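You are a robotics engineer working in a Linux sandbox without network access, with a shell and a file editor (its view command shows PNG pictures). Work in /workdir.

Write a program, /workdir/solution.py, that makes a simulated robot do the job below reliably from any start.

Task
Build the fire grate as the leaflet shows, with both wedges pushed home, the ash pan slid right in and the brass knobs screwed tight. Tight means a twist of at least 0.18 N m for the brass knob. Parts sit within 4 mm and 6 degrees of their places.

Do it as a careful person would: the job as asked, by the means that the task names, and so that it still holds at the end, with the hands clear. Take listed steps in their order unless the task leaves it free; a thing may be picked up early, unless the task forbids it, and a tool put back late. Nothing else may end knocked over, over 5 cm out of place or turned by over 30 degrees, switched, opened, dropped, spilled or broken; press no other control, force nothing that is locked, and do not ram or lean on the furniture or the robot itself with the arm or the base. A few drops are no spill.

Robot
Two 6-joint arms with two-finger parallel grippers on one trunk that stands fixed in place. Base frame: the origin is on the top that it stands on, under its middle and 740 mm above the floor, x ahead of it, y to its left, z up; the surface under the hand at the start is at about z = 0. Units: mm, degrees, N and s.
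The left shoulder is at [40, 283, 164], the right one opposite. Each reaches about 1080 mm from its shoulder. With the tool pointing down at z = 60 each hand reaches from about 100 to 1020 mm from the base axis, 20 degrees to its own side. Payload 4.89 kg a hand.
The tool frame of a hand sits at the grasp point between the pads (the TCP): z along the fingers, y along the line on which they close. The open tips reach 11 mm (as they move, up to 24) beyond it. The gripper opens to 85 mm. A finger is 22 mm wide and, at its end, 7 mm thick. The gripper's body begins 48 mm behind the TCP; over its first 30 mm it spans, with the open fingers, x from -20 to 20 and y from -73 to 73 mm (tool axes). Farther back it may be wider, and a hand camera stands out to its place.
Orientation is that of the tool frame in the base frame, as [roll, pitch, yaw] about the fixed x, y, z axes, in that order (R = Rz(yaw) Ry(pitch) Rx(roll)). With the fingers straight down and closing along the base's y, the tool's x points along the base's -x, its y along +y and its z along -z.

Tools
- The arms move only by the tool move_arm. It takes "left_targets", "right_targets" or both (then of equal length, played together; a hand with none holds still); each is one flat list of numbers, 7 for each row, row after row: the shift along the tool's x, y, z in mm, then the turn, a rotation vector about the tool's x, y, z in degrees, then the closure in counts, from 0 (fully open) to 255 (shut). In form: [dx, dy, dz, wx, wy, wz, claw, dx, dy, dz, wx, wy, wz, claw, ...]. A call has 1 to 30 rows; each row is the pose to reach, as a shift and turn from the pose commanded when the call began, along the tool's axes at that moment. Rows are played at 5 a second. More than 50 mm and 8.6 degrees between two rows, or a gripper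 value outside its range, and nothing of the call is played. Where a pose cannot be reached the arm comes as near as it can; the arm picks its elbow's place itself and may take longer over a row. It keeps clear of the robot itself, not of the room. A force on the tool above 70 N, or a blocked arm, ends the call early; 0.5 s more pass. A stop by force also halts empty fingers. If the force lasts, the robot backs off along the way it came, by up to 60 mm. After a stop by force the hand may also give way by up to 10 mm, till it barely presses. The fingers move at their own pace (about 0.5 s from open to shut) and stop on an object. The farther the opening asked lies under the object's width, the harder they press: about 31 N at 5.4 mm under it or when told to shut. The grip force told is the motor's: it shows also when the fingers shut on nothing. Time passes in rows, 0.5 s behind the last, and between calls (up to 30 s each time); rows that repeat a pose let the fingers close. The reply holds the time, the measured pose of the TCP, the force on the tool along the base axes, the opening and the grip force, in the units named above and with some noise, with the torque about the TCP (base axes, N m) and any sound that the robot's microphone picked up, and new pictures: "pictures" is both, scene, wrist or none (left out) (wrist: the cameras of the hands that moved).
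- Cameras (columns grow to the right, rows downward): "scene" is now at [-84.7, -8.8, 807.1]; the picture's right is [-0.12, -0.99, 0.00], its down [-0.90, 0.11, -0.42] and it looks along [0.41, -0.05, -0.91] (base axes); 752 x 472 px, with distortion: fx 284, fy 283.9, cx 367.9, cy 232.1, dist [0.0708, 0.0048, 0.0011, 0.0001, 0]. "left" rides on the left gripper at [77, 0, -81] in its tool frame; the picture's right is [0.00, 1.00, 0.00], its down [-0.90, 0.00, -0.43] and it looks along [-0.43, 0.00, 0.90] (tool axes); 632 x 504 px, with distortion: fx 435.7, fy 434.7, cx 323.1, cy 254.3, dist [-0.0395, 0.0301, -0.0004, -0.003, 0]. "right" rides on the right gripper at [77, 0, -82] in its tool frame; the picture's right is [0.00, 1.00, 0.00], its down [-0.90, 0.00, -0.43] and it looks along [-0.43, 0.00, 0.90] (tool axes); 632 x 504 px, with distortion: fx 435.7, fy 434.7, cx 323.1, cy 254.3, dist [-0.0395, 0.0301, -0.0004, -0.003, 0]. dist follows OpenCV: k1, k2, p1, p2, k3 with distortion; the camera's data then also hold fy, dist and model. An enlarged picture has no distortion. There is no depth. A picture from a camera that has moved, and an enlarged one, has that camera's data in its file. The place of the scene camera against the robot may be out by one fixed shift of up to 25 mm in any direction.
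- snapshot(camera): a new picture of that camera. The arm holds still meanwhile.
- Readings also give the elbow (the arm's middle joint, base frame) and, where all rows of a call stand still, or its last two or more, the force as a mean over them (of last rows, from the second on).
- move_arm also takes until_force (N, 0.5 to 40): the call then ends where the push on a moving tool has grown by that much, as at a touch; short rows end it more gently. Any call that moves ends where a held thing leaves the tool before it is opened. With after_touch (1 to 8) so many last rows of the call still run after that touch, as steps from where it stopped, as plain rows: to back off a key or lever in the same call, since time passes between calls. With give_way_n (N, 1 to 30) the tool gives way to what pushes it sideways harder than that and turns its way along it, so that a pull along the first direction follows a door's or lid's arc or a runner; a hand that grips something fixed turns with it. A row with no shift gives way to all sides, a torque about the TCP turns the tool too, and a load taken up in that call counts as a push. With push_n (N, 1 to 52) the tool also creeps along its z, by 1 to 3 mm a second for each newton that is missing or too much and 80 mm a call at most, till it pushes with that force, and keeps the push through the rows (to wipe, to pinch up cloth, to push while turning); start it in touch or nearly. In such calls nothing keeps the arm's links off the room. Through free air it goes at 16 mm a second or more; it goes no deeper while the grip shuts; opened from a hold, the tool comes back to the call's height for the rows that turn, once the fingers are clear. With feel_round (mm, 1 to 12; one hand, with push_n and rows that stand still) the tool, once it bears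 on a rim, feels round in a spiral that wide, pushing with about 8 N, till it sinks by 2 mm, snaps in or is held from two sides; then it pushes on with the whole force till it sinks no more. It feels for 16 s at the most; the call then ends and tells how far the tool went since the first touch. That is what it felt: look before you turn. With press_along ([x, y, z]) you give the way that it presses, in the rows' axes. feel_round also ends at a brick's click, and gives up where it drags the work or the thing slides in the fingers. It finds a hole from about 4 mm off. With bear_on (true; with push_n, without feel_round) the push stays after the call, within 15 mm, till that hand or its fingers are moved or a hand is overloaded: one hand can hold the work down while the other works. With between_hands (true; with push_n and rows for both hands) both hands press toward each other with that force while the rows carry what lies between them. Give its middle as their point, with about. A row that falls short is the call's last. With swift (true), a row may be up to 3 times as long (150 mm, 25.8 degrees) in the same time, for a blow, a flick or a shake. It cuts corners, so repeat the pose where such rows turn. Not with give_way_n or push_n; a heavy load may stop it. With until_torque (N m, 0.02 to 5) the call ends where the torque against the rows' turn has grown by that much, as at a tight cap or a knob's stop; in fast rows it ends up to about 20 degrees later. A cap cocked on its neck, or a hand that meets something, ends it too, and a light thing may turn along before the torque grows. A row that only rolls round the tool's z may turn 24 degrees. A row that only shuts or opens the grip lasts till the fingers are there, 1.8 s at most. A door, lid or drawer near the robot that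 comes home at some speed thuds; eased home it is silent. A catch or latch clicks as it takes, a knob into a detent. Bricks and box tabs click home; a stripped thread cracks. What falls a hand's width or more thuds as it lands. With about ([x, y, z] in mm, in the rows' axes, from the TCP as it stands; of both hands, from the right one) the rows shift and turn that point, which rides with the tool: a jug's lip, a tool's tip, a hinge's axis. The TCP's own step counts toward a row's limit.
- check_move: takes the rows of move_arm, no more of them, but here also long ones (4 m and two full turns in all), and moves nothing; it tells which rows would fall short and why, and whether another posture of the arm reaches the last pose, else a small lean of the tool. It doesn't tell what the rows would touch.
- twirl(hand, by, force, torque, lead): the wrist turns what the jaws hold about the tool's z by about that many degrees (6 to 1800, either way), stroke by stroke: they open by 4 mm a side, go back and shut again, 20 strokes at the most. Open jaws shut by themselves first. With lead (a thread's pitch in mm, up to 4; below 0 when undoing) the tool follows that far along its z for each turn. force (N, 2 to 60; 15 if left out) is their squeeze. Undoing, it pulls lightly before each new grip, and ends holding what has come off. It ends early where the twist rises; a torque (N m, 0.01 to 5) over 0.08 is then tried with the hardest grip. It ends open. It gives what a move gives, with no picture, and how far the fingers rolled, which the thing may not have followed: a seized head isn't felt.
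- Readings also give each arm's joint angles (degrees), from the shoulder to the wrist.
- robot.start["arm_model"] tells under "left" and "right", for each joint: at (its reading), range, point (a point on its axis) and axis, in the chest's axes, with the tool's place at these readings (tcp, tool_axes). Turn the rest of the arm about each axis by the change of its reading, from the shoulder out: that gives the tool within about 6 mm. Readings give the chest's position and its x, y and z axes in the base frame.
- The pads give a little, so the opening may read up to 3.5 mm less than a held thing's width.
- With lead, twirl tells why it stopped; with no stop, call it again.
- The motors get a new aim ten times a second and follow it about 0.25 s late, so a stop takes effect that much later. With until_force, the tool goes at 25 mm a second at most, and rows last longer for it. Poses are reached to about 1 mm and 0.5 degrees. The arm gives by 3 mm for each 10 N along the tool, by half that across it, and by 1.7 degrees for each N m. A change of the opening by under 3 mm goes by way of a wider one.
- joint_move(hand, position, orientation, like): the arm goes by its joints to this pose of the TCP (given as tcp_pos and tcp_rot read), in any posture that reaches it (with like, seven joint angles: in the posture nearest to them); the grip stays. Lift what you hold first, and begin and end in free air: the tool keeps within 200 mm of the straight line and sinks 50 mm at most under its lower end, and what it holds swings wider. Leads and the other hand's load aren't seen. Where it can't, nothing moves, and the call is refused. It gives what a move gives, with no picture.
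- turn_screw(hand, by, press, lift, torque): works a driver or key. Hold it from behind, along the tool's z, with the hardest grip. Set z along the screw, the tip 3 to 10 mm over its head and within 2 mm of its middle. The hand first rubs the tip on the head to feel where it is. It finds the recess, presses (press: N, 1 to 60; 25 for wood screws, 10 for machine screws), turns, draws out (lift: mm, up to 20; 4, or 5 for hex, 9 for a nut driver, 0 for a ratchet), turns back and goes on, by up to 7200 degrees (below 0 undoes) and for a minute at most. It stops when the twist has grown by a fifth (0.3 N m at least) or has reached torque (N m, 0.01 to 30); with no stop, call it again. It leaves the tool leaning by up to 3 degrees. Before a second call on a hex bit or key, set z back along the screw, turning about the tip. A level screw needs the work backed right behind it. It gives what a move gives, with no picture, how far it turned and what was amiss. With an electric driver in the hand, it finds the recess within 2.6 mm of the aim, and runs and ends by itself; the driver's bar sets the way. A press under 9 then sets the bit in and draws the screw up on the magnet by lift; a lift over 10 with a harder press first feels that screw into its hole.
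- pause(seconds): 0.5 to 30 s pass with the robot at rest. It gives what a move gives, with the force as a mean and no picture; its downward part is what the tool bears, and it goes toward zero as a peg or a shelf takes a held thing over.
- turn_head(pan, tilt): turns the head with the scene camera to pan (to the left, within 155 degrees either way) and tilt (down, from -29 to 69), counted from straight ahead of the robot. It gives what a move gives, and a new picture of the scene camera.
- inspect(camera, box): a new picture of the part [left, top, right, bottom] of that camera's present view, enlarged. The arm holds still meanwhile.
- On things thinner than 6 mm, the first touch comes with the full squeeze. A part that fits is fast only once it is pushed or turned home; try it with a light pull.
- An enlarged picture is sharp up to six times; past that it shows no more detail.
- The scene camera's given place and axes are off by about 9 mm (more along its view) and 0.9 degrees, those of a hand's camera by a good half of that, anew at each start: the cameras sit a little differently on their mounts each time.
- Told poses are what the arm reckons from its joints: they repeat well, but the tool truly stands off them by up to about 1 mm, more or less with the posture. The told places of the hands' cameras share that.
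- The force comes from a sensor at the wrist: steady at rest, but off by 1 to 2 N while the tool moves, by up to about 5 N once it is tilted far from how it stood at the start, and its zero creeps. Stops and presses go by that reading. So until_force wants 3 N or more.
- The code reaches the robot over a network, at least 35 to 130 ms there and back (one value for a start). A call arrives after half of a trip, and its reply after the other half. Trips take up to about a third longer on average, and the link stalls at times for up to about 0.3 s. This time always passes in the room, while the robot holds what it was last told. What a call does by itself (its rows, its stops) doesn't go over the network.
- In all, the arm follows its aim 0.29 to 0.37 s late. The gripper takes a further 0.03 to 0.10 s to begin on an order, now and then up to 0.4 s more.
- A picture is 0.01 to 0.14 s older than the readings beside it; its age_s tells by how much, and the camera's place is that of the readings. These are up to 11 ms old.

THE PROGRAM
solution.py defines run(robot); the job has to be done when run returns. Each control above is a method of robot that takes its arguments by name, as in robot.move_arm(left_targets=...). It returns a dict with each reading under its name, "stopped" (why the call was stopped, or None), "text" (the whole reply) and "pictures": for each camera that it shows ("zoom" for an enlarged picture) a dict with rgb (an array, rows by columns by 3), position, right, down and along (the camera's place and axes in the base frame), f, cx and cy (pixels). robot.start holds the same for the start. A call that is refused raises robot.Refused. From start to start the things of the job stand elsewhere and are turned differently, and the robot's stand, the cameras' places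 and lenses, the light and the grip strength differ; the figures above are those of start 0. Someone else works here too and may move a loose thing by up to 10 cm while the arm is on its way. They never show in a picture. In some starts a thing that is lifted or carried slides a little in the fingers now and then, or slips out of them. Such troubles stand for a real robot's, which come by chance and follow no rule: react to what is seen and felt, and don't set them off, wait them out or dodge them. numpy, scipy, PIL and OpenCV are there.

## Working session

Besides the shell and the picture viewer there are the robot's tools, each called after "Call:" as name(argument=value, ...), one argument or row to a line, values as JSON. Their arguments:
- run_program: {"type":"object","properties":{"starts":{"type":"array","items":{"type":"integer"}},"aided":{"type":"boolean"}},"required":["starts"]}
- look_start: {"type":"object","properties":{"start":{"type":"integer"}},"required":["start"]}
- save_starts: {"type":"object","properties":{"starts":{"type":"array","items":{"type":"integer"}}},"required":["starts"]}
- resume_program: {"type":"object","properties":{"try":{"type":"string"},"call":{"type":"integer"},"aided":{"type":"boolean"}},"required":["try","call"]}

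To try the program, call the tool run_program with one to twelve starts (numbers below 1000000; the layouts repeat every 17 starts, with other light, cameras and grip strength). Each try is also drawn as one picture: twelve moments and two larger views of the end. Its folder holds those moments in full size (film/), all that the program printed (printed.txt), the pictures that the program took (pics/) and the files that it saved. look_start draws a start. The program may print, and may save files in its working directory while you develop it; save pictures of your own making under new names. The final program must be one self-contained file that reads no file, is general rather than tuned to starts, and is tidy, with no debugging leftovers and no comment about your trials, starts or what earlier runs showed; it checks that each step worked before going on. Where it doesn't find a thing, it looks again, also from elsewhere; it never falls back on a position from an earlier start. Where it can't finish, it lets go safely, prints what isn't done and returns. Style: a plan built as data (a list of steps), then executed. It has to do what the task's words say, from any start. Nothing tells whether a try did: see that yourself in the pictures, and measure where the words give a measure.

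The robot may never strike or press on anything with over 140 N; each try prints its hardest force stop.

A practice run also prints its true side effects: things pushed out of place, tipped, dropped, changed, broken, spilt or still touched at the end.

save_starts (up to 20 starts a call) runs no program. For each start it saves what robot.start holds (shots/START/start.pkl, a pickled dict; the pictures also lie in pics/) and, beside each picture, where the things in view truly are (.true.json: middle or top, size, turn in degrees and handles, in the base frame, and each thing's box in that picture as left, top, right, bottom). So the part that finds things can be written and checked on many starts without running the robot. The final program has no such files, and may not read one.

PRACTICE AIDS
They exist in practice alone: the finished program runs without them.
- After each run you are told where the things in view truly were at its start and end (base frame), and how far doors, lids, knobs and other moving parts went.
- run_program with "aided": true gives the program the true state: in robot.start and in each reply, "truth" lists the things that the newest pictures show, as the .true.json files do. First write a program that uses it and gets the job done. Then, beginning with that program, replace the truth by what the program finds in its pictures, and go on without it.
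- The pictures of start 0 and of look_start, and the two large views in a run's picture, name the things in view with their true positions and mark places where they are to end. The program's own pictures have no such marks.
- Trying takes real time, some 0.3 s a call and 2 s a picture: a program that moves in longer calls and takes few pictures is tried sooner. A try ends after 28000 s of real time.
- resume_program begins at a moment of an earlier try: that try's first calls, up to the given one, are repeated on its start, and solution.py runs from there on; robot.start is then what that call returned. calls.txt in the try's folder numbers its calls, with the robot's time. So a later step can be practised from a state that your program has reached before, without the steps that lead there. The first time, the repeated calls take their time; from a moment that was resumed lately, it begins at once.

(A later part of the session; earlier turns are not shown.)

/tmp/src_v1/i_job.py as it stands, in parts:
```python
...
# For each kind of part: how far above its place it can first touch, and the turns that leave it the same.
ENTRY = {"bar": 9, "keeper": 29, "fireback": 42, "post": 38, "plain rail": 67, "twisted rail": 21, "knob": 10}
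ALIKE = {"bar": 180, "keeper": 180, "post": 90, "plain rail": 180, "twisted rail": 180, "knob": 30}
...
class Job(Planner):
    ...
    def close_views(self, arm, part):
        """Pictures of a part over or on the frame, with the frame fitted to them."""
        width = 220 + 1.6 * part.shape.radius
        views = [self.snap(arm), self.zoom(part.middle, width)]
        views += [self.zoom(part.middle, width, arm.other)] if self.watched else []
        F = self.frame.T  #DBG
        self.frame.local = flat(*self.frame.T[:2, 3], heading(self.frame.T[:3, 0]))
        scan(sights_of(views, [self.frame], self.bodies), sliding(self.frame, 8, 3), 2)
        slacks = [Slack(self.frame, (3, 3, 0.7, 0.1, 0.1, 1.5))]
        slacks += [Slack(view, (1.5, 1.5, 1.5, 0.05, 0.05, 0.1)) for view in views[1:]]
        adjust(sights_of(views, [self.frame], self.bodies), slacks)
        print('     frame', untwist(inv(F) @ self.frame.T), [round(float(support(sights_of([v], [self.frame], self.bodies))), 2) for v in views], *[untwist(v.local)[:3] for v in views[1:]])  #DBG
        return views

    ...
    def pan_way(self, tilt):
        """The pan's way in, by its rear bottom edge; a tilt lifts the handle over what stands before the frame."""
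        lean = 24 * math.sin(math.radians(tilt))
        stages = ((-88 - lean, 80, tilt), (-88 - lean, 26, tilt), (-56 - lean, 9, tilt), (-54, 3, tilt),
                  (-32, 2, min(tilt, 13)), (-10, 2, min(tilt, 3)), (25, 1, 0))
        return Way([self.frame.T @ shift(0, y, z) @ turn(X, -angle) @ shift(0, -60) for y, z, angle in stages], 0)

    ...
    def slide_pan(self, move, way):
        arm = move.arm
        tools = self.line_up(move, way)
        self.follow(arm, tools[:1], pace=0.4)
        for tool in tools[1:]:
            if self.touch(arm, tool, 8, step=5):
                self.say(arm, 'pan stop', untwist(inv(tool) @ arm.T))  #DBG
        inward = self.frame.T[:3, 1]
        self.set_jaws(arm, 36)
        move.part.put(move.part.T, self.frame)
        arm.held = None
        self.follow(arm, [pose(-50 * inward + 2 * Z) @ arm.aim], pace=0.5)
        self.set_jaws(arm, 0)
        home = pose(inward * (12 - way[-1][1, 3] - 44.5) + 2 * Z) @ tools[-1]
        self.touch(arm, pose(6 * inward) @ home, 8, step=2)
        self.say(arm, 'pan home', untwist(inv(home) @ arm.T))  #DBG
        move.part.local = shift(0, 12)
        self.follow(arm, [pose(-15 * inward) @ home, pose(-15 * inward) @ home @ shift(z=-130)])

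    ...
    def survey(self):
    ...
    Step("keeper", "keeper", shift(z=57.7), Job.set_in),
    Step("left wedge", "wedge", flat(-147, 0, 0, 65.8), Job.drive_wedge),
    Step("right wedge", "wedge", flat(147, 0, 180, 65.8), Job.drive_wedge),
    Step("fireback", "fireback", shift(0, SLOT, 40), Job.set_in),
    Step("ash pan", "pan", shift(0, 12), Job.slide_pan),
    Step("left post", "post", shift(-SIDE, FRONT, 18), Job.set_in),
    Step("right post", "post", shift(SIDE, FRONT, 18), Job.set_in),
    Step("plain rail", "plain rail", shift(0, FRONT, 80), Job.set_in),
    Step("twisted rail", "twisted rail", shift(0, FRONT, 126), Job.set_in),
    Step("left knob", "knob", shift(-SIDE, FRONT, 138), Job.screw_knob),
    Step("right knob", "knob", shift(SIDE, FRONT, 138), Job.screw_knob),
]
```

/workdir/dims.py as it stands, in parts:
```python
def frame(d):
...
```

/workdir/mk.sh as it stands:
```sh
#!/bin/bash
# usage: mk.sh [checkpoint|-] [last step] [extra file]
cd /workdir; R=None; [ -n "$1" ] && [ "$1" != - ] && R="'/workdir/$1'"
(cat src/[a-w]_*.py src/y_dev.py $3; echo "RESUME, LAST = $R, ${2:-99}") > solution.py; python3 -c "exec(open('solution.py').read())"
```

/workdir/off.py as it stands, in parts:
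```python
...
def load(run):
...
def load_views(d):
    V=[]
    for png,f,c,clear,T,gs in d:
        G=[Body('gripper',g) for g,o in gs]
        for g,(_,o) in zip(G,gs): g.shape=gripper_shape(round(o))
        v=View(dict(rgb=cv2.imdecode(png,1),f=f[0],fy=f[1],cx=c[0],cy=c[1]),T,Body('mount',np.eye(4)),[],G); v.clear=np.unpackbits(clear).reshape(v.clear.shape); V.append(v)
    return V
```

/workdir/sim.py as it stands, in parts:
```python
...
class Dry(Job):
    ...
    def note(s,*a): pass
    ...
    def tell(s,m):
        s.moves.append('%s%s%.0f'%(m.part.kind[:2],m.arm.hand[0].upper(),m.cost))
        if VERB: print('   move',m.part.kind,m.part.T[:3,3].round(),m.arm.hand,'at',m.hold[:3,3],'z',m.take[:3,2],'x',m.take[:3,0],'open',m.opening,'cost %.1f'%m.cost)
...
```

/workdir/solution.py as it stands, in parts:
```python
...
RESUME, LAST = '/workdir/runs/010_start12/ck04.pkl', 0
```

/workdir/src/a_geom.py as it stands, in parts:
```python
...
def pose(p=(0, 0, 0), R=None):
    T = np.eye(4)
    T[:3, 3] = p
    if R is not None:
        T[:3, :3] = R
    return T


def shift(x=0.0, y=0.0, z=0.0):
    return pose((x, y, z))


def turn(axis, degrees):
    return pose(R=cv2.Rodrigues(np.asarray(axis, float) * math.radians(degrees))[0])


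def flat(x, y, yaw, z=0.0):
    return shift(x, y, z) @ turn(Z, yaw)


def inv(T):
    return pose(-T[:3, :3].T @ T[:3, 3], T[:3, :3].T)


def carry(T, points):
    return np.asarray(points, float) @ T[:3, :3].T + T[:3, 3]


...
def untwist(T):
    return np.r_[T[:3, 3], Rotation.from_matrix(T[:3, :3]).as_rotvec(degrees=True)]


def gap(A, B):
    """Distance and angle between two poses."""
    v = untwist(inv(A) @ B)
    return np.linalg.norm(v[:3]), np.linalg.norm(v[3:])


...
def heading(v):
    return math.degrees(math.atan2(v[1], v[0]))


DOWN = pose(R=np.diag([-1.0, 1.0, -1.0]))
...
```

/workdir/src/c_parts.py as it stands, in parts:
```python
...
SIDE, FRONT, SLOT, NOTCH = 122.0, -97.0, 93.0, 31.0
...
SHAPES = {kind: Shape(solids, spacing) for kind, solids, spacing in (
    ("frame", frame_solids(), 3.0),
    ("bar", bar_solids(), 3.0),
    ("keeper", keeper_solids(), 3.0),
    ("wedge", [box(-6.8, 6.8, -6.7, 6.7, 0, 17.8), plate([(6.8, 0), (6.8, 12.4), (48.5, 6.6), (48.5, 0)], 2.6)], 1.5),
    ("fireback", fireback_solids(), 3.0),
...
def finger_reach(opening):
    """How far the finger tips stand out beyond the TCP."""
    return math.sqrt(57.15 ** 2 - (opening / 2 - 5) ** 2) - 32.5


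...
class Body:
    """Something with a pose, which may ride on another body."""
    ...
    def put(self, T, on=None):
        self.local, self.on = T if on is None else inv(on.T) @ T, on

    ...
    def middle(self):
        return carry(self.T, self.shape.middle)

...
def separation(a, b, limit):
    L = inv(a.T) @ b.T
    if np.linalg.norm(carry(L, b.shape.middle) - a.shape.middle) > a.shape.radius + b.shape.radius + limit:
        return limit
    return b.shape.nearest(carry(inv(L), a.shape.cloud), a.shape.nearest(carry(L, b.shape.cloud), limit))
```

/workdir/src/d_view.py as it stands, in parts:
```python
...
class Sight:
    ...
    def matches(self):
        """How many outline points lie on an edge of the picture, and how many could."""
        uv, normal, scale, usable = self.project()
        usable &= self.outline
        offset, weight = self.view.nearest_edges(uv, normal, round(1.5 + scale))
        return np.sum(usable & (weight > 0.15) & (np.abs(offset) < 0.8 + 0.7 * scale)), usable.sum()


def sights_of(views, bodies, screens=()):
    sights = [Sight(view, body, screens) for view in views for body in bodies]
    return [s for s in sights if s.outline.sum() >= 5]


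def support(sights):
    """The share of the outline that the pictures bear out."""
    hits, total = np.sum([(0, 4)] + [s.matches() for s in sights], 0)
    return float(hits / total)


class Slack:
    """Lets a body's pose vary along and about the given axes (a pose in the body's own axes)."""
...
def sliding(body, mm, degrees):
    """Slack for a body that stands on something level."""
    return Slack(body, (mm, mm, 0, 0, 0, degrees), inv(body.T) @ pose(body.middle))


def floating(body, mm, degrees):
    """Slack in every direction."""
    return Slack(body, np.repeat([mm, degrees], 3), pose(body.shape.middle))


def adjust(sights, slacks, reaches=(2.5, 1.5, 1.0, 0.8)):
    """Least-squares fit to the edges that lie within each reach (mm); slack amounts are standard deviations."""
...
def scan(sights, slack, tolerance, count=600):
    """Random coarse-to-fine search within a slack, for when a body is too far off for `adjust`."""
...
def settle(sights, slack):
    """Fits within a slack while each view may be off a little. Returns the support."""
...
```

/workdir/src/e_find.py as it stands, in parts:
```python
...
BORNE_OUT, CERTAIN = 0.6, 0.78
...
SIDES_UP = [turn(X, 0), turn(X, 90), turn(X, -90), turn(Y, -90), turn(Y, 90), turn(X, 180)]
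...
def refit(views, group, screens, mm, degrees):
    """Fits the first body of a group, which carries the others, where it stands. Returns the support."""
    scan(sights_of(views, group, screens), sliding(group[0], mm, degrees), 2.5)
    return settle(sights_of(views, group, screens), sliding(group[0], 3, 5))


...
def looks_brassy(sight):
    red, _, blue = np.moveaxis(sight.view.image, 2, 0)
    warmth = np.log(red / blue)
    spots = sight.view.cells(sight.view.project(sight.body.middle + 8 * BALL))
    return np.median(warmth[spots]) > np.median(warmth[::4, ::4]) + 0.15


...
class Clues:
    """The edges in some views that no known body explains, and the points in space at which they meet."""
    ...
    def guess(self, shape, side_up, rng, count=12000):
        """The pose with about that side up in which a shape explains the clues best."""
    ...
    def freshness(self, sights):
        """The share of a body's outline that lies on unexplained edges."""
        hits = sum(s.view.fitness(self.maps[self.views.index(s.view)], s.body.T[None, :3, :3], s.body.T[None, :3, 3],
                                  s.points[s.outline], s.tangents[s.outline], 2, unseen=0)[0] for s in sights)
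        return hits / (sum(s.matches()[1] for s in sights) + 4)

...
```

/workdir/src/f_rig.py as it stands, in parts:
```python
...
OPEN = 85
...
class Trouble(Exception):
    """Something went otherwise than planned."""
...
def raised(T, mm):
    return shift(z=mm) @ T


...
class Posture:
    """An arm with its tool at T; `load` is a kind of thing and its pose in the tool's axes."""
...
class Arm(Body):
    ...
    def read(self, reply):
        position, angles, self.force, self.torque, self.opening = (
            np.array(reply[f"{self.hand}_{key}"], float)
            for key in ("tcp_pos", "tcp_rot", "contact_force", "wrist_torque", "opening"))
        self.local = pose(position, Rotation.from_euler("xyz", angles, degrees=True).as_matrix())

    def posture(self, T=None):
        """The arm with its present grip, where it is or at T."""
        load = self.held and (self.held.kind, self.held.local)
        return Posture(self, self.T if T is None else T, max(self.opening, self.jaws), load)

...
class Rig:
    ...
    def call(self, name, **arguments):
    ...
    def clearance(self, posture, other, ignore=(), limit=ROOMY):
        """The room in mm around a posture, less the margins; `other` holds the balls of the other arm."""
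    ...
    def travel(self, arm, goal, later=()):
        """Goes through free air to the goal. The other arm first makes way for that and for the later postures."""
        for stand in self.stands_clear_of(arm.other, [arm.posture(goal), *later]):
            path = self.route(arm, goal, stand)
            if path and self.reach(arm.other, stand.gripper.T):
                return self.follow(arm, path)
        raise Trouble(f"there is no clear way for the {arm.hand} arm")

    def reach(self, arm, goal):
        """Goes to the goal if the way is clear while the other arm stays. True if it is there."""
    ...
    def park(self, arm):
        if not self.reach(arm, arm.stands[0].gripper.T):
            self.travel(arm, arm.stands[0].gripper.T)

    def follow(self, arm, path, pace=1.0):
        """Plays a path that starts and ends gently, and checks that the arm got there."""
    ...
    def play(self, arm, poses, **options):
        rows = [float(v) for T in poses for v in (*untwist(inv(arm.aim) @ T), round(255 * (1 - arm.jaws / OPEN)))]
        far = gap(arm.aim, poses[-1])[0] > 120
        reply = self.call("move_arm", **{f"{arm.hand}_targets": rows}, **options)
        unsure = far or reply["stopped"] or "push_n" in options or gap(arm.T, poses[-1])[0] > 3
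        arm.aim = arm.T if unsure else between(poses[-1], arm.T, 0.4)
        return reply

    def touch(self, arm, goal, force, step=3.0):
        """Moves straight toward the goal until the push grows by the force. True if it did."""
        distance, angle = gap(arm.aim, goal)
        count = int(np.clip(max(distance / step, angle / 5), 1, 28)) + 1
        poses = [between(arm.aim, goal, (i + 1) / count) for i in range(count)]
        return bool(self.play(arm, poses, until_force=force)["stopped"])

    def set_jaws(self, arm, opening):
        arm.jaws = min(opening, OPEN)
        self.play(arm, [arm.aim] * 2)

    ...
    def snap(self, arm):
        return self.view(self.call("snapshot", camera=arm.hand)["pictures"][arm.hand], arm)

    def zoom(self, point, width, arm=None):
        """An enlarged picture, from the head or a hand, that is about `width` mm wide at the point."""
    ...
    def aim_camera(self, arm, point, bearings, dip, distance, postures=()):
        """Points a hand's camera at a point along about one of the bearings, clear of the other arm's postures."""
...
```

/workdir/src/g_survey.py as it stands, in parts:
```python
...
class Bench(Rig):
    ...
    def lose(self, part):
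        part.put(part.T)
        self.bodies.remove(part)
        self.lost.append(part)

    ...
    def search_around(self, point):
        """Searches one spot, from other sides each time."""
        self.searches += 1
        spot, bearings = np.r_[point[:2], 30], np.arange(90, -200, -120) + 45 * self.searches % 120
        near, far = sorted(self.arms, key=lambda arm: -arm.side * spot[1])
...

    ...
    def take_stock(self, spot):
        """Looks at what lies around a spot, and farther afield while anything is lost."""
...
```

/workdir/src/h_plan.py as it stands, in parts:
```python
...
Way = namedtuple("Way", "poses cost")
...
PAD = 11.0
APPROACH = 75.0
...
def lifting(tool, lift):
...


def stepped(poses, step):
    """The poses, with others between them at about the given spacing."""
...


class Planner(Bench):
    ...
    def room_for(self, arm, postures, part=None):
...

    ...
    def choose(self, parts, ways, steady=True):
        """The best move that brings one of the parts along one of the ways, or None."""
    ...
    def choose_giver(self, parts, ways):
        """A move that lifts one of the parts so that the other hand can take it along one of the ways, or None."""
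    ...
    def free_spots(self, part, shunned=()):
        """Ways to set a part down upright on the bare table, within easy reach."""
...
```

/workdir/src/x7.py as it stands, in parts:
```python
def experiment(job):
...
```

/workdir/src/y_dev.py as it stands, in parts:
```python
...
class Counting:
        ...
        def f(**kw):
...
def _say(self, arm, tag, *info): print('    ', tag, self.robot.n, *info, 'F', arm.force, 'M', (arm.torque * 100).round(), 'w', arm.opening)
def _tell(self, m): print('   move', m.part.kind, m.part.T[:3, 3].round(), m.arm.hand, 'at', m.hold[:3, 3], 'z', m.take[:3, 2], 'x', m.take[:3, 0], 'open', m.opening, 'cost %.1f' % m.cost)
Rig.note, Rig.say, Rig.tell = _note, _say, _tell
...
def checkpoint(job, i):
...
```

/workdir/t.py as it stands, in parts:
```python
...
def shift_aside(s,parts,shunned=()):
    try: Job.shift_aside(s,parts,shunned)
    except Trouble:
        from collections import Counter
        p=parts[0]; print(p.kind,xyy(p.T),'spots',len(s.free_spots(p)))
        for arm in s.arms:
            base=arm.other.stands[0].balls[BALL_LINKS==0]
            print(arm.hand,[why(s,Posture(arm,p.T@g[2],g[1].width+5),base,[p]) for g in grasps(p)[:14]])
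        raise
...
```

```bash
cd /workdir && cat > src/i_hands.py <<'EOF'


# ---------------------------------------------------------------------------
# Taking, passing and putting down
# ---------------------------------------------------------------------------

EMPTY = 1.0
RETREAT = 80
TOPPLING = ("post", "fireback")


class Handler(Planner):
    def __init__(self, robot):
        super().__init__(robot)
        self.current = self.frame
        self.taken_from = None

    def open_wide(self, arm):
        """Takes the fingers out of the camera's way, if there is room."""
        if arm.jaws < OPEN and self.clearance(Posture(arm, arm.T, OPEN), arm.other.posture().whole) > 3:
            self.set_jaws(arm, OPEN)

    def hover(self, move):
        part, arm, grasp = move[:3]
        self.tell(move)  #DBG
        self.current, tool = part, part.T @ grasp.take
        lifted = [Posture(arm, T, grasp.width, (part.kind, inv(grasp.hold))) for T in lifting(tool, move.lift)]
        if self.room_for(arm, [Posture(arm, tool @ shift(z=-APPROACH), OPEN)]) < 5:
            self.set_jaws(arm, move.opening)
        self.failed.append((arm, tool))
        self.travel(arm, tool @ shift(z=-APPROACH), [Posture(arm, tool, move.opening), *lifted])

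    def refit_part(self, part, views):
        """Corrects the place of a part that lies still."""
        before = part.local
        share = settle(sights_of(views, [part], self.bodies), sliding(part, 3, 5))
        if share < CERTAIN:
            part.local = before
            share = refit(views, [part], self.bodies, 8, 8)
        self.note('look', views, [part], round(share, 2), untwist(inv(before) @ part.local))  #DBG
        if share < BORNE_OUT:
            part.local = before
            if sum(s.matches()[1] for s in sights_of(views, [part], self.bodies)) > 15:
                raise Trouble(f"the {part.kind} is not where it was")

    def grip(self, move):
        part, arm, grasp = move[:3]
        tool, arm.jaws = part.T @ grasp.take, move.opening
        self.follow(arm, [tool @ shift(z=-42)], pace=0.5)
        self.touch(arm, tool, 6, step=5)
        self.say(arm, 'down', untwist(inv(tool) @ arm.T))  #DBG
        if gap(arm.T, tool)[0] > 2.5:
            raise Trouble(f"the fingers met something on their way to the {part.kind}")
        self.set_jaws(arm, 0)
        if abs(arm.opening - grasp.width) > 4 or arm.opening < EMPTY:
            raise Trouble(f"the fingers closed to {arm.opening:.1f} mm on the {part.kind}")
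        self.failed = self.failed[:-1]
        x, _, z = (inv(arm.T) @ tool)[:3, 3]
        part.local, part.on, arm.held = shift(x, 0, z) @ inv(grasp.hold), arm, part

    def take(self, move):
        self.hover(move)
        self.refit_part(move.part, [self.snap(move.arm)])
        self.grip(move)
        self.taken_from = move.part.T
        self.follow(move.arm, lifting(move.arm.aim, move.lift), pace=0.35)
        self.say(move.arm, 'lifted')  #DBG

    def measure_grip(self, arm, views):
        """Measures how the held part sits in the fingers, allowing for a small slide and then for a large one."""
        part, fits = arm.held, []
        before, pads = part.local, inv(part.local) @ shift(z=finger_reach(arm.opening) - 6)
        for doubt, (mm, degrees) in enumerate(((0, 0), (12, 20), (35, 100))):
            if doubt < 2 or max(fits)[0] < 0.7:
                part.local = before
                if doubt:
                    slide = Slack(part, (mm, 0, mm, 0, degrees, 0), pads)
                    scan(sights_of(views, [part], self.bodies), slide, 2.5 * doubt, 125 * degrees)
                sights = sights_of(views, [part], self.bodies)
                adjust(sights, [Slack(part, (1, 0.5, 1, 0.5, 2, 0.5), pads)])
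                fits.append((support(sights) - 0.05 * doubt, doubt, part.local))
        share, _, part.local = max(fits)
        self.note('grip', views, [part, self.frame], [round(float(f[0]), 2) for f in fits], untwist(inv(pads) @ inv(before) @ part.local @ pads))  #DBG
        if share < 0.45 or arm.opening < EMPTY:
            part.local = before
            raise Trouble(f"the {part.kind} is not seen in the fingers")

    def release(self, arm):
        arm.held = self.taken_from = None
        self.set_jaws(arm, float(arm.opening) + 7)
        self.follow(arm, [arm.aim @ shift(z=-RETREAT)], pace=0.7)
        self.open_wide(arm)

    def let_go(self, arm, on=None):
        arm.held.put(arm.held.T, on)
        self.release(arm)

    def put_down(self, arm, place):
        """Carries the held part to a pose in which something bears it, and leaves it there."""
        part, tool = arm.held, place @ inv(arm.held.local)
        self.travel(arm, raised(tool, 55), [arm.posture(tool)])
        self.touch(arm, raised(tool, -4), 6, step=5)
        self.let_go(arm)
        part.put(place)

    def hand_over(self, first, ways):
        """Lifts a part with one hand and takes it with the other. Returns the other hand's move."""
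        part, giver, taker = first.part, first.arm, first.arm.other
        self.take(first)
        for _ in range(3):
            meeting = self.meeting(part, giver, inv(part.local), first.grasp.width, ways)
            if not meeting:
                break
            offer, move = meeting
            self.tell(move)  #DBG
            self.travel(giver, offer @ inv(part.local))
            if not self.reach(taker, offer @ move.grasp.take @ shift(z=-2 * APPROACH)):
                break
            self.measure_grip(giver, [self.snap(giver), self.snap(taker), self.zoom(part.middle, 350)])
            if max(np.divide(gap(part.T @ move.grasp.take, offer @ move.grasp.take), (15, 10))) < 1:
                self.grip(move)
                self.release(giver)
                return move
        raise Trouble(f"the {part.kind} cannot be passed to the other hand")

    def pick_up(self, parts, ways, steady=True):
        """Gets one of the parts into a hand that can bring it along one of the ways. Returns the move, or None."""
        move = self.choose(parts, ways, steady)
        if move:
            self.take(move)
            return move
        first = self.choose_giver(parts, ways)
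        return first and self.hand_over(first, ways)

    def shift_aside(self, part, shunned=()):
        """Moves a part to a free spot, where it stands upright and is easy to take. False if no hand can."""
        move = part.kind not in TOPPLING and self.pick_up([part], self.free_spots(part, shunned), steady=False)
        if move:
            self.put_down(move.arm, move.way.poses[-1])
            self.search_around(part.middle)
        return bool(move)

    # After trouble

    def unload(self, arm):
        """Leaves the held part where it rests, or else puts it back, on a free spot or, at worst, straight down."""
        part = arm.held
        self.set_jaws(arm, 0)
        if arm.opening < EMPTY:
            arm.held = None
            return self.lose(part)
        if min(part.lowest, separation(part, self.frame, 9)) > 3:
            places = [self.taken_from] * (self.taken_from is not None) + [w.poses[-1] for w in self.free_spots(part)]
            for place in places:
                down = Posture(arm, place @ inv(part.local), arm.opening + 6)
                above = arm.posture(raised(down.gripper.T, 55))
                if min(self.room_for(arm, [down, above]), down.gripper.lowest + 3) > 0:
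                    return self.put_down(arm, place)
            while not self.touch(arm, raised(arm.aim, -60), 5, step=5) and arm.T[2, 3] > 0:
                pass
        self.let_go(arm)

    def free_hands(self):
        """Leaves both hands empty and parked."""
        for arm in sorted(self.arms, key=lambda arm: arm.held is not None):
            if arm.held:
                self.unload(arm)
            elif arm.T[2, 3] < 70 or self.clearance(arm.posture(), arm.other.posture().whole) < 12:
                self.set_jaws(arm, max(arm.jaws, float(arm.opening) + 7 * (arm.jaws == 0)))
                self.touch(arm, arm.aim @ shift(z=-60), 12, step=5)
        for arm in sorted(self.arms, key=lambda arm: -arm.T[2, 3]):
            self.park(arm)
            self.open_wide(arm)
EOF
git mv 2>/dev/null; rm src/i_job.py; cat > src/j_job.py <<'EOF'


# ---------------------------------------------------------------------------
# Building the grate
# ---------------------------------------------------------------------------

# For each kind of part: how far above its place it can first touch, and the turns that leave it the same.
ENTRY = {"bar": 9, "keeper": 29, "fireback": 42, "post": 38, "plain rail": 67, "twisted rail": 21, "knob": 10}
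ALIKE = {"bar": 180, "keeper": 180, "fireback": 180, "post": 90, "plain rail": 180, "twisted rail": 180, "knob": 30}
# How far off its place a part may look, and how far short of it one may be that is in but not yet home.
LEEWAY = (5.0, 5.0, 2.8)
SHORT = {"wedge": (-22, 0, 0), "pan": (0, -75, 0), "knob": (0, 0, 5)}
PECKS = ((0, 0), (0, 0), (1.2, 0), (-1.2, 0), (0, 1.2), (0, -1.2))
WEDGE_BITE = 3.2
THREAD, THREAD_PITCH, TIGHT = 6.2, 1.0, 0.3
PAN_HANDLE_END = 106.8
MOST_ATTEMPTS = 8
FAULTS = (Trouble, ValueError, LookupError, cv2.error)


class Job(Handler):
    def __init__(self, robot, plan):
        super().__init__(robot)
        self.plan, self.done, self.watcher = plan, {}, None

    # What is where

    def occupant(self, step):
        """The part that sits in a step's place, or None."""
        alike, short = ALIKE.get(step.kind, 360), np.array(SHORT.get(step.kind, (0, 0, 0)))
        for part in self.parts(step.kind):
            L, corners = inv(self.frame.T @ step.goal) @ part.T, part.shape.corners
            off = carry(L @ turn(Z, -alike * round(heading(L[:3, 0]) / alike)), corners) - corners
            if part.on not in self.arms and np.all(np.abs(off - short / 2) < LEEWAY + 0.6 * np.abs(short)):
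                return part
        return None

    def undone(self):
        return [step for step in self.plan if self.done.get(step.name) not in self.bodies]

    def loose(self, kind=None):
        fitted = [self.occupant(step) for step in self.plan]
        return [part for part in self.parts(kind) if part not in fitted]

    def strays(self):
        """The loose parts that lie in the frame or against it or another part, the topmost first."""
        found = [part for part in self.loose()
                 if np.all(np.abs(carry(inv(self.frame.T), part.middle)[:2]) < (SIDE, SLOT))
                 or any(separation(part, other, 2) < 2 for other in (self.frame, *self.parts()) if other is not part)]
        return sorted(found, key=lambda part: -part.middle[2])

    # Measuring at the frame

    def watch(self, arm, point, tools):
        """Has the other hand look at a point from the side, clear of these poses of the working hand."""
        across = heading(tools[0][:3, 1])
        bearings = [across + angle for angle in (30, -30, 150, -150)]
        postures = [arm.posture(T) for T in (*tools, tools[-1] @ shift(z=-RETREAT))]
        found = self.aim_camera(arm.other, point, bearings, 35, 280 + self.current.shape.radius / 2, postures)
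        self.watcher = arm.other if found else None

    def close_views(self, arm, part):
        """Pictures of a part over or on the frame, with the frame fitted to them."""
        width, before = 220 + 1.6 * part.shape.radius, self.frame.T
        views = [self.snap(arm), self.zoom(part.middle, width)]
        views += [self.zoom(part.middle, width, self.watcher)] if self.watcher else []
        self.frame.local = flat(*before[:2, 3], heading(before[:3, 0]))
        scan(sights_of(views, [self.frame], self.bodies), sliding(self.frame, 8, 3), 2)
        sights = sights_of(views, [self.frame], self.bodies)
        adjust(sights, [Slack(self.frame, (3, 3, 0.7, 0.1, 0.1, 1.5)),
                        *(Slack(view, (1.5, 1.5, 1.5, 0.05, 0.05, 0.1)) for view in views[1:])])
        print('     frame', untwist(inv(before) @ self.frame.T), [round(support([s]), 2) for s in sights], *[untwist(v.local)[:3] for v in views[1:]])  #DBG
        if support(sights) < 0.5:
            self.frame.local = before
            raise Trouble("the frame is not where it was")
        return views

    def measure_seat(self, arm, step, part):
        """Looks how a part sits, and returns its offset from its place."""
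        views = self.close_views(arm, part)
        scan(sights_of(views, [part], self.bodies), Slack(part, (*0.5 * np.abs(SHORT.get(part.kind, (0, 0, 0))), 0, 0, 0)), 2)
        sights = sights_of(views, [part], self.bodies)
        adjust(sights, [floating(part, 2, 1)], (4, 2.5, 1.5, 1))
        self.note('seat', views, [part, self.frame], round(support(sights), 2), untwist(inv(self.frame.T @ step.goal) @ part.T))  #DBG
        if support(sights) < 0.5 or self.occupant(step) is not part:
            raise Trouble(f"the {part.kind} is not seen in its place")
        return carry(inv(self.frame.T @ step.goal), part.T[:3, 3])

    def lean_of_posts(self, views, goal):
        """How a rail or a knob has to be shifted and turned, in the frame's axes, to meet the tops of the posts."""
        posts = sorted((post for post in self.parts("post") if post.on is self.frame), key=lambda post: post.local[0, 3])
        for post in posts:
            adjust(sights_of(views, [post], self.bodies), [Slack(post, (0.1, 0.1, 0.3, 0.3, 0.3, 2), shift(z=20))])
        left, right = (carry(post.local, 125 * Z)[:2] for post in posts)
        x, y = left + (right - left) * (goal[0, 3] + SIDE) / (2 * SIDE)
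        return flat(x, y, heading(right - left)) @ shift(*-goal[:2, 3])

    def line_up(self, arm, way):
        """Looks, and returns the tool's poses for the held part's way, which is given in the frame's axes."""
        part = arm.held
        views = self.close_views(arm, part)
        self.measure_grip(arm, views)
        if part.kind in ("plain rail", "twisted rail", "knob"):
            lean = self.lean_of_posts(views, way[-1])
            print('     lean', (lean @ way[-1] - way[-1])[:2, 3], round(heading(lean[:3, 0]), 2))  #DBG
            way = [lean @ P for P in way]
        tools = [self.frame.T @ P @ inv(part.local) for P in way]
        room = min(self.room_for(arm, [Posture(arm, T, arm.opening)]) for T in stepped(tools, 20))
        eccentric = np.linalg.norm(part.local[:2, 3]) + 25 * np.linalg.norm(part.local[:2, 2])
        if room < -1.5 or part.kind == "knob" and eccentric > 5:
            raise Trouble(f"the {part.kind} has slid too far in the fingers")
        return tools

    # Bringing parts

    def fetch(self, kind, ways):
        """Brings a part to the start of one of the ways (in the frame's axes). Returns the arm and that way."""
        for _ in range(4):
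            strays, parts = self.strays(), self.loose(kind)
            if not parts:
                raise Trouble(f"no {kind} was found")
            if strays and strays[0].kind != kind and self.shift_aside(strays[0]):
                continue
            placed = [Way([self.frame.T @ P for P in way.poses], way.cost) for way in ways]
            move = self.pick_up([part for part in strays if part in parts], placed) or self.pick_up(parts, placed)
            if move:
                arm, tools = move.arm, [P @ move.grasp.hold for P in move.way.poses]
                self.travel(arm, tools[0], [arm.posture(T) for T in tools])
                self.watch(arm, (move.part.middle + carry(move.way.poses[-1], move.part.shape.middle)) / 2, tools)
                return arm, [inv(self.frame.T) @ P for P in move.way.poses]
            beside = [other for other in self.loose() if other not in parts and separation(parts[0], other, 50) < 50]
            if not any(self.shift_aside(part) for part in parts + beside):
                break
        raise Trouble(f"no hand can bring the {kind} to its place")

    def lower(self, step, short):
        """Fetches a part and lowers it until it rests, at most `short` above its place. Returns the arm."""
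        heights = ENTRY[step.kind] + 22, ENTRY[step.kind] + 5, 0
        arm, way = self.fetch(step.kind, [Way([raised(step.goal @ turn(Z, yaw), height) for height in heights],
                                              yaw * (step.kind == "fireback") / 60)
                                          for yaw in range(0, 360, ALIKE[step.kind])])
        for peck in PECKS:
            above, entry, home = self.line_up(arm, [shift(*peck) @ P for P in way])
            self.follow(arm, [raised(entry, 10), entry], pace=0.4)
            if not self.touch(arm, raised(entry, -10), 7, step=2):
                self.touch(arm, raised(home, -3), 7, step=4)
            self.say(arm, 'in', untwist(inv(home) @ arm.T))  #DBG
            if arm.T[2, 3] - home[2, 3] <= short:
                return arm
            self.follow(arm, [raised(arm.aim, above[2, 3] - arm.aim[2, 3])], pace=0.3)
        raise Trouble(f"the {step.kind} does not go in")

    def creep(self, arm, direction, distance):
        """Pushes in small steps until the hand has gone that far or meets a firm stop. True at a stop."""
        start, force = arm.T[:3, 3], arm.force
        if distance > 5 and self.touch(arm, pose((distance - 3) * direction) @ arm.aim, 8):
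            return True
        for _ in range(20):
            firm = (force - arm.force) @ direction > 4
            if firm or (arm.T[:3, 3] - start) @ direction > distance - 0.45:
                self.say(arm, 'crept', round(distance, 1), round((arm.T[:3, 3] - start) @ direction, 1), firm)  #DBG
                return firm
            self.play(arm, [pose(0.4 * direction) @ arm.aim] * 2)
        return False

    def reach_over(self, step):
        """Brings a hand over the part that is in a step's place, with the other one watching. Returns the move."""
        part = self.occupant(step)
        move = self.choose([part], [Way([raised(part.T, 60), part.T], 0)])
        if move is None:
            raise Trouble(f"no hand can get at the {part.kind}")
        self.hover(move)
        self.watch(move.arm, part.middle, [part.T @ move.grasp.take])
        return move

    def twirl(self, arm, degrees):
        """Turns a knob on, with the other hand out of the way. True if it came tight."""
        self.travel(arm, arm.aim, [arm.posture(arm.aim @ turn(Z, yaw)) for yaw in range(0, 360, 45)])
        reply = self.call("twirl", hand=arm.hand, by=degrees, force=20, torque=TIGHT, lead=THREAD_PITCH)
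        arm.aim, self.watcher = arm.T, None
        return "torque asked for" in reply["text"]

    # The kinds of step

    def set_in(self, step):
        arm = self.lower(step, 2.0)
        self.let_go(arm, self.frame)
        self.measure_seat(arm, step, self.current)

    def start_wedge(self, step):
        stages = ((-36, 25), (-36, 1.8), (-18, 1.8), (-10, 0.6), (WEDGE_BITE, 0.6))
        arm, way = self.fetch("wedge", [Way([step.goal @ shift(x, 0, z) for x, z in stages], 0)])
        _, entry, *inside, home = self.line_up(arm, way)
        self.follow(arm, [raised(entry, 10), entry], pace=0.4)
        if any(self.touch(arm, tool, 6) for tool in inside):
            self.follow(arm, [entry, raised(entry, 25)], pace=0.2)
            raise Trouble("the wedge does not go in")
        inward = (self.frame.T @ step.goal)[:3, 0]
        self.creep(arm, inward, (home - arm.T)[:3, 3] @ inward - 0.2)
        self.let_go(arm, self.frame)
        self.measure_seat(arm, step, self.current)

    def push_wedge(self, step):
        """Brings a wedge to where its taper takes up the play in the lug."""
        move, firm = self.reach_over(step), False
        inward = (self.frame.T @ step.goal)[:3, 0]
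        for _ in range(6):
            short = WEDGE_BITE - self.measure_seat(move.arm, step, move.part)[0]
            if -0.6 < short < (5 if firm else 0.6):
                return
            self.grip(move)
            firm = self.creep(move.arm, np.sign(short) * inward, abs(short))
            self.let_go(move.arm, self.frame)
        raise Trouble("the wedge does not come to rest in its place")

    def pan_way(self, tilt):
        """The pan's way in, by its rear bottom edge; a tilt lifts the handle over what stands before the frame."""
        lean = 24 * math.sin(math.radians(tilt))
        stages = ((-88 - lean, 80, tilt), (-88 - lean, 26, tilt), (-56 - lean, 9, tilt), (-54, 3, tilt),
                  (-32, 2, min(tilt, 13)), (-10, 2, min(tilt, 3)), (25, 1, 0))
        return Way([shift(0, y, z) @ turn(X, -angle) @ shift(0, -60) for y, z, angle in stages], 0)

    def clear_lane(self):
        """Chooses the pan's way and moves loose parts out of it."""
        options, movable = [], [part for part in self.loose() if part.kind not in TOPPLING]
        for tilt in (0, 8, 16, 22, 28):
            lane = [Body("pan", self.frame.T @ P) for P in stepped(self.pan_way(tilt).poses, 15)]
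            inside = [body for body in self.bodies if self.frame not in (body, body.on) and body.kind != "pan"
                      and min(separation(pan, body, 6) for pan in lane) < (6 if body in movable else 3)]
            options.append((tilt / 8 + sum(3 if body in movable else 100 for body in inside), tilt, inside, lane))
        _, tilt, inside, lane = min(options, key=lambda option: option[0])
        if any(self.shift_aside(body, lane) for body in inside if body in movable):
            return self.clear_lane()
        return self.pan_way(tilt)

    def start_pan(self, step):
        arm, way = self.fetch("pan", [self.clear_lane()])
        tools = self.line_up(arm, way)
        self.follow(arm, tools[:1], pace=0.4)
        for done, tool in enumerate(tools[1:]):
            if self.touch(arm, tool, 8, step=5) and gap(arm.T, tool)[0] > 3:
                self.say(arm, 'pan stop', done, untwist(inv(tool) @ arm.T))  #DBG
                self.follow(arm, tools[done::-1], pace=0.2)
                raise Trouble("the pan met something on its way in")
        self.let_go(arm, self.frame)
        self.measure_seat(arm, step, self.current)

    def push_pan(self, step):
        """Pushes the pan against its stop, with shut fingers at its handle."""
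        self.current = pan = self.occupant(step)
        short, options = -carry(inv(self.frame.T @ step.goal), pan.T[:3, 3])[1], []
        handle = pose(carry(pan.T, -PAN_HANDLE_END * Y) * (1, 1, 0), self.frame.T[:3, :3])
        for arm, lean, yaw in product(self.arms, (0, 15, -15, 30), (90, -90)):
            tool = shift(0, -PAD, 6 + abs(lean) / 6) @ turn(X, lean) @ flat(0, 0, yaw, finger_reach(0)) @ DOWN
            tools = [handle @ shift(y=-7) @ tool @ shift(z=-RETREAT), *(handle @ shift(y=y) @ tool for y in (-7, short))]
            room = self.room_for(arm, [Posture(arm, T, 0) for T in stepped(tools, 15)], pan)
            options.append((abs(lean) / 10 + math.dist(arm.T[:3, 3], pan.middle) / 200 + gap(arm.T, tools[0])[1] / 100
                            - room + 100 * (room <= 0), arm, tools))
        _, arm, (above, behind, home) = min(options, key=lambda option: option[0])
        self.set_jaws(arm, 0)
        self.travel(arm, above, [arm.posture(behind), arm.posture(home)])
        self.watch(arm, pan.middle, [above, home, behind])
        if not self.touch(arm, behind, 6, step=5):
            self.touch(arm, pose(6 * handle[:3, 1]) @ home, 8, step=2)
        self.say(arm, 'pan home', untwist(inv(home) @ arm.T))  #DBG
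        pan.put(self.frame.T @ step.goal @ shift(y=min(0, (arm.T - home)[:3, 3] @ handle[:3, 1])), self.frame)
        self.follow(arm, [behind, above], pace=0.6)
        self.open_wide(arm)
        if self.measure_seat(arm, step, pan)[1] < -1.5:
            raise Trouble("the pan stopped short")

    def start_knob(self, step):
        arm = self.lower(step, THREAD + 1.3)
        self.twirl(arm, 540)
        self.let_go(arm, self.frame)
        self.current.local = raised(step.goal, self.current.local[2, 3] - step.goal[2, 3])
        self.measure_seat(arm, step, self.current)

    def tighten_knob(self, step):
        """Screws a knob down until the twist says twice running that it is tight."""
        move = self.reach_over(step)
        arm, knob = move.arm, move.part
        knob.put(pose(carry(self.frame.T @ step.goal, self.measure_seat(arm, step, knob)))
                 @ turn(Z, heading(knob.T[:3, 0])), self.frame)
        self.grip(move)
        tight = any(self.twirl(arm, 1200) and self.twirl(arm, 60) for _ in range(5))
        self.let_go(arm, self.frame)
        knob.local = step.goal
        self.watch(arm, knob.middle, [arm.T])
        if self.measure_seat(arm, step, knob)[2] > 1.5 or not tight:
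            raise Trouble("the knob is not tight")

    # Working through the plan

    def perform(self, step):
        if step.finishing or not self.occupant(step):
            step.action(self, step)
        self.done[step.name] = self.occupant(step)
        if self.watcher:
            self.park(self.watcher)
            self.watcher = None

    def review(self, spot):
        """Frees the hands, and brings what is known about the things around a spot up to date."""
        self.watcher = None
        self.free_hands()
        self.take_stock(spot)
        loose = self.loose()
        for part in self.parts():
            part.put(part.T, None if part in loose else self.frame)
        self.done = {name: part for name, part in self.done.items() if part not in loose}

    def attempt(self, action, *arguments):
        """Does something, and returns whether it went as planned."""
        try:
            action(*arguments)
        except FAULTS as fault:
            print("Trouble:", fault)
            self.blame(fault)  #DBG
            return False
        return True

    def carry_out(self):
        attempts, calm = Counter(), True
        while self.undone():
            step = self.undone()[0]
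            attempts[step.name] += 1
            if attempts[step.name] > MOST_ATTEMPTS:
                return
            if self.checkpoint(step, calm): return  #DBG
            calm = (calm or self.attempt(self.review, self.current.middle)) and self.attempt(self.perform, step)
            if not self.undone():
                calm = self.attempt(self.review, self.frame.middle)


# `goal` is a part's place in the frame's axes. A finishing step works on the part that is already there.
Step = namedtuple("Step", "name kind goal action finishing", defaults=[False])
SIDES = {"left": -1, "right": 1}


def in_and_home(name, kind, goal, start, finish):
    return [Step(f"{name} in", kind, goal, start), Step(f"{name} home", kind, goal, finish, finishing=True)]


PLAN = [
    *(Step(f"bar {n + 4}", "bar", flat(NOTCH * n, 0, 90, 43), Job.set_in) for n in (-3, 3, -2, 2, -1, 1, 0)),
    Step("keeper", "keeper", shift(z=57.7), Job.set_in),
    *in_and_home("left wedge", "wedge", flat(-147, 0, 0, 65.8), Job.start_wedge, Job.push_wedge),
    *in_and_home("right wedge", "wedge", flat(147, 0, 180, 65.8), Job.start_wedge, Job.push_wedge),
    Step("fireback", "fireback", shift(0, SLOT, 40), Job.set_in),
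    *in_and_home("ash pan", "pan", shift(0, 12), Job.start_pan, Job.push_pan),
    Step("left post", "post", shift(-SIDE, FRONT, 18), Job.set_in),
    Step("right post", "post", shift(SIDE, FRONT, 18), Job.set_in),
    Step("plain rail", "plain rail", shift(0, FRONT, 80), Job.set_in),
    Step("twisted rail", "twisted rail", shift(0, FRONT, 126), Job.set_in),
    *in_and_home("left knob", "knob", shift(-SIDE, FRONT, 138), Job.start_knob, Job.tighten_knob),
    *in_and_home("right knob", "knob", shift(SIDE, FRONT, 138), Job.start_knob, Job.tighten_knob),
]


def run(robot):
    job = Job(robot, PLAN)
    if job.attempt(job.survey):
        job.carry_out()
    if not job.attempt(job.free_hands):
        job.attempt(job.free_hands)
    undone = [step.name for step in job.undone()]
    print("Not done: " + ", ".join(undone) if undone else "The grate is built.")
EOF
sed -i '/^SIDES = /d' src/j_job.py
python3 - <<'EOF'
p='/workdir/src/y_dev.py'; s=open(p).read()
i=s.index("def _tell(")
s=s[:i]+'''def _tell(self, m): print('   move', m.part.kind, m.part.T[:3, 3].round(), m.arm.hand, 'at', m.grasp.hold[:3, 3], 'z', m.grasp.take[:3, 2], 'open', m.opening, 'cost %.1f' % m.cost)
def _blame(self, e): print('   @', self.robot.n, '/'.join(f.name for f in traceback.extract_tb(e.__traceback__)[1:]), '' if isinstance(e, Trouble) else 'BUG ' + traceback.format_exc()[-400:])
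def dump_views(views): return [(cv2.imencode('.png', v.rgb)[1], v.focal, v.centre, np.packbits(v.clear), v.T, [(g.T, g.shape.solids[0][:, 1].min() * 2) for g in v.grippers]) for v in views]
def _dump(self, tag, views): pickle.dump(dict(lost=[(b.kind, b.T) for b in self.lost], bodies=[(b.kind, b.T) for b in self.bodies], table=self.table.T, views=dump_views(views)), open('%s%04d.pkl' % (tag, self.robot.n), 'wb')) if self.lost else None
def _checkpoint(job, step, calm):
    B = job.bodies; i = [s.name for s in PLAN].index(step.name)
    if any(a.held for a in job.arms): B = B + job.arms
    name = 'ck%02d.pkl' % i if calm else 'ck%02d_%d.pkl' % (i, job.robot.n)
    pickle.dump(dict(n=job.robot.n, step=i, calm=calm, bodies=[(b.kind, b.local, b.on and B.index(b.on)) for b in job.bodies], table=job.table.T, wall=job.wall, head=job.head.T,
                     lost=[(b.kind, b.T) for b in job.lost], done={k: B.index(b) for k, b in job.done.items() if b in B}, current=job.current.T, taken_from=job.taken_from,
                     arms=[(a.mount.T, a.aim, a.jaws) for a in job.arms], last={k: v for k, v in job.robot.last.items() if k not in ('pictures', 'truth')}), open(name, 'wb'))
    print('CK', name[2:-4], step.name, 'call', job.robot.n, 't', job.robot.last.get('time'), 'cpu', round(time.process_time()))
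    return i >= LAST
Rig.note, Rig.say, Rig.tell, Rig.blame, Rig.dump, Rig.checkpoint = _note, _say, _tell, _blame, _dump, _checkpoint
def load_state(job, c):
    B = job.bodies = [Body(k, T) for k, T, _ in c['bodies']]
    for b, (_, _, on) in zip(B, c['bodies']):
        b.on = None if on is None else (B + job.arms)[on]
        if b.on in job.arms: b.on.held = b
        if b.kind in ('frame', 'leaflet'): setattr(job, b.kind, b)
    job.table.local, job.wall, job.head.local = c['table'], c['wall'], c['head']
    for a, (m, aim, jaws) in zip(job.arms, c['arms']): a.read(c['last']); a.mount.local, a.aim, a.jaws = m, aim, jaws
    job.lost = [Body(*x) for x in c.get('lost', [])]; job.current = Body('knob', c.get('current', job.frame.T)); job.taken_from = c.get('taken_from')
    job.done = {k: B[i] for k, i in c['done'].items()} if 'done' in c else {s.name: job.occupant(s) for s in PLAN}
real_run = run
def run(robot):
    try:
        if not RESUME:
            pickle.dump(dict(robot.start), open('start.pkl', 'wb'))
            if 'experiment' not in globals(): return real_run(Counting(robot, 0))
            job = Job(Counting(robot, 0), PLAN); job.survey()
        else:
            c = pickle.load(open(RESUME, 'rb')); robot = Counting(robot, c['n']); robot.start = pickle.load(open(os.path.dirname(RESUME) + '/start.pkl', 'rb')); pickle.dump(robot.start, open('start.pkl', 'wb')); robot.last = c['last']
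            job = Job(robot, PLAN); load_state(job, c)
            if not c.get('calm', True): job.attempt(job.review, job.current.middle)
        if 'experiment' in globals(): experiment(job)
        job.carry_out(); print('undone', [s.name for s in job.undone()][:3])
    except Exception: print(traceback.format_exc())
    finally: print((' ' * 100 + '\\n') * 40)
'''
open(p,'w').write(s)
EOF
cat > pr.sh <<'EOF'
#!/bin/bash
# usage: pr.sh run [from-pattern]
sed -n "/${2:-.}/,\$p" /workdir/runs/$1/printed.txt | grep -v '^ *$' | grep -v '^  File\|^ *[~^]\|Traceback\|     frame \|  down \|  lifted \|: touch$' | tr -s ' ' | cut -c1-${W:-170}
EOF
./mk.sh && cat > t42.py <<'EOF'
from off import *
d=pickle.load(open(f'runs/014_start12/drop8.pkl','rb')); V=load_views(d['views']); B=[Body(k,T) for k,T in d['bodies']]; tab=Body('table',d['table'])
self=Clues(V,tab,B); rng=np.random.default_rng(0)
for T in [self.guess(SHAPES['knob'], s, rng) for s in SIDES_UP]:
    body=Body('knob',T)
    scan(sights_of(self.views, [body], self.known), floating(body, 3, 250 / body.shape.radius), 2)
    for _ in range(3):
        sights = sights_of(self.views, [body], self.known); share = settle(sights, floating(body, 3, 10))
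    print(body.middle,body.T[2,:3],round(share,2),round(self.freshness(sights),2),[int(looks_brassy(s)) for s in sights],[tuple(map(int,s.matches())) for s in sights],round(body.lowest,1))
EOF
python3 t42.py
```

```text
[228.36  62.55  19.63] [-0.39  0.38  0.84] 0.4 0.35 [0, 0, 0, 0, 0] [(19, 45), (17, 44), (17, 36), (19, 44), (11, 32)] 0.4
[226.99  64.01  16.02] [-0.33  0.19 -0.92] 0.4 0.34 [0, 0, 0, 0, 0] [(18, 43), (18, 41), (13, 33), (21, 45), (14, 44)] -0.9
[224.28  64.1   13.82] [ 0.34  0.09 -0.94] 0.42 0.31 [0, 0, 0, 0, 0] [(16, 44), (19, 40), (13, 32), (17, 45), (16, 44)] -3.2
[228.27  65.06  13.9 ] [ 0.91  0.15 -0.4 ] 0.43 0.37 [0, 0, 0, 0, 0] [(14, 43), (22, 47), (18, 43), (26, 49), (20, 45)] -1.2
[229.74  64.3   14.53] [-0.97 -0.06  0.24] 0.45 0.37 [0, 0, 0, 0, 0] [(18, 47), (26, 50), (23, 50), (22, 45), (16, 49)] 1.4
[224.65  63.86  13.17] [ 0.3   0.08 -0.95] 0.43 0.32 [0, 0, 0, 0, 0] [(16, 44), (17, 39), (16, 37), (14, 44), (16, 43)] -3.9
```

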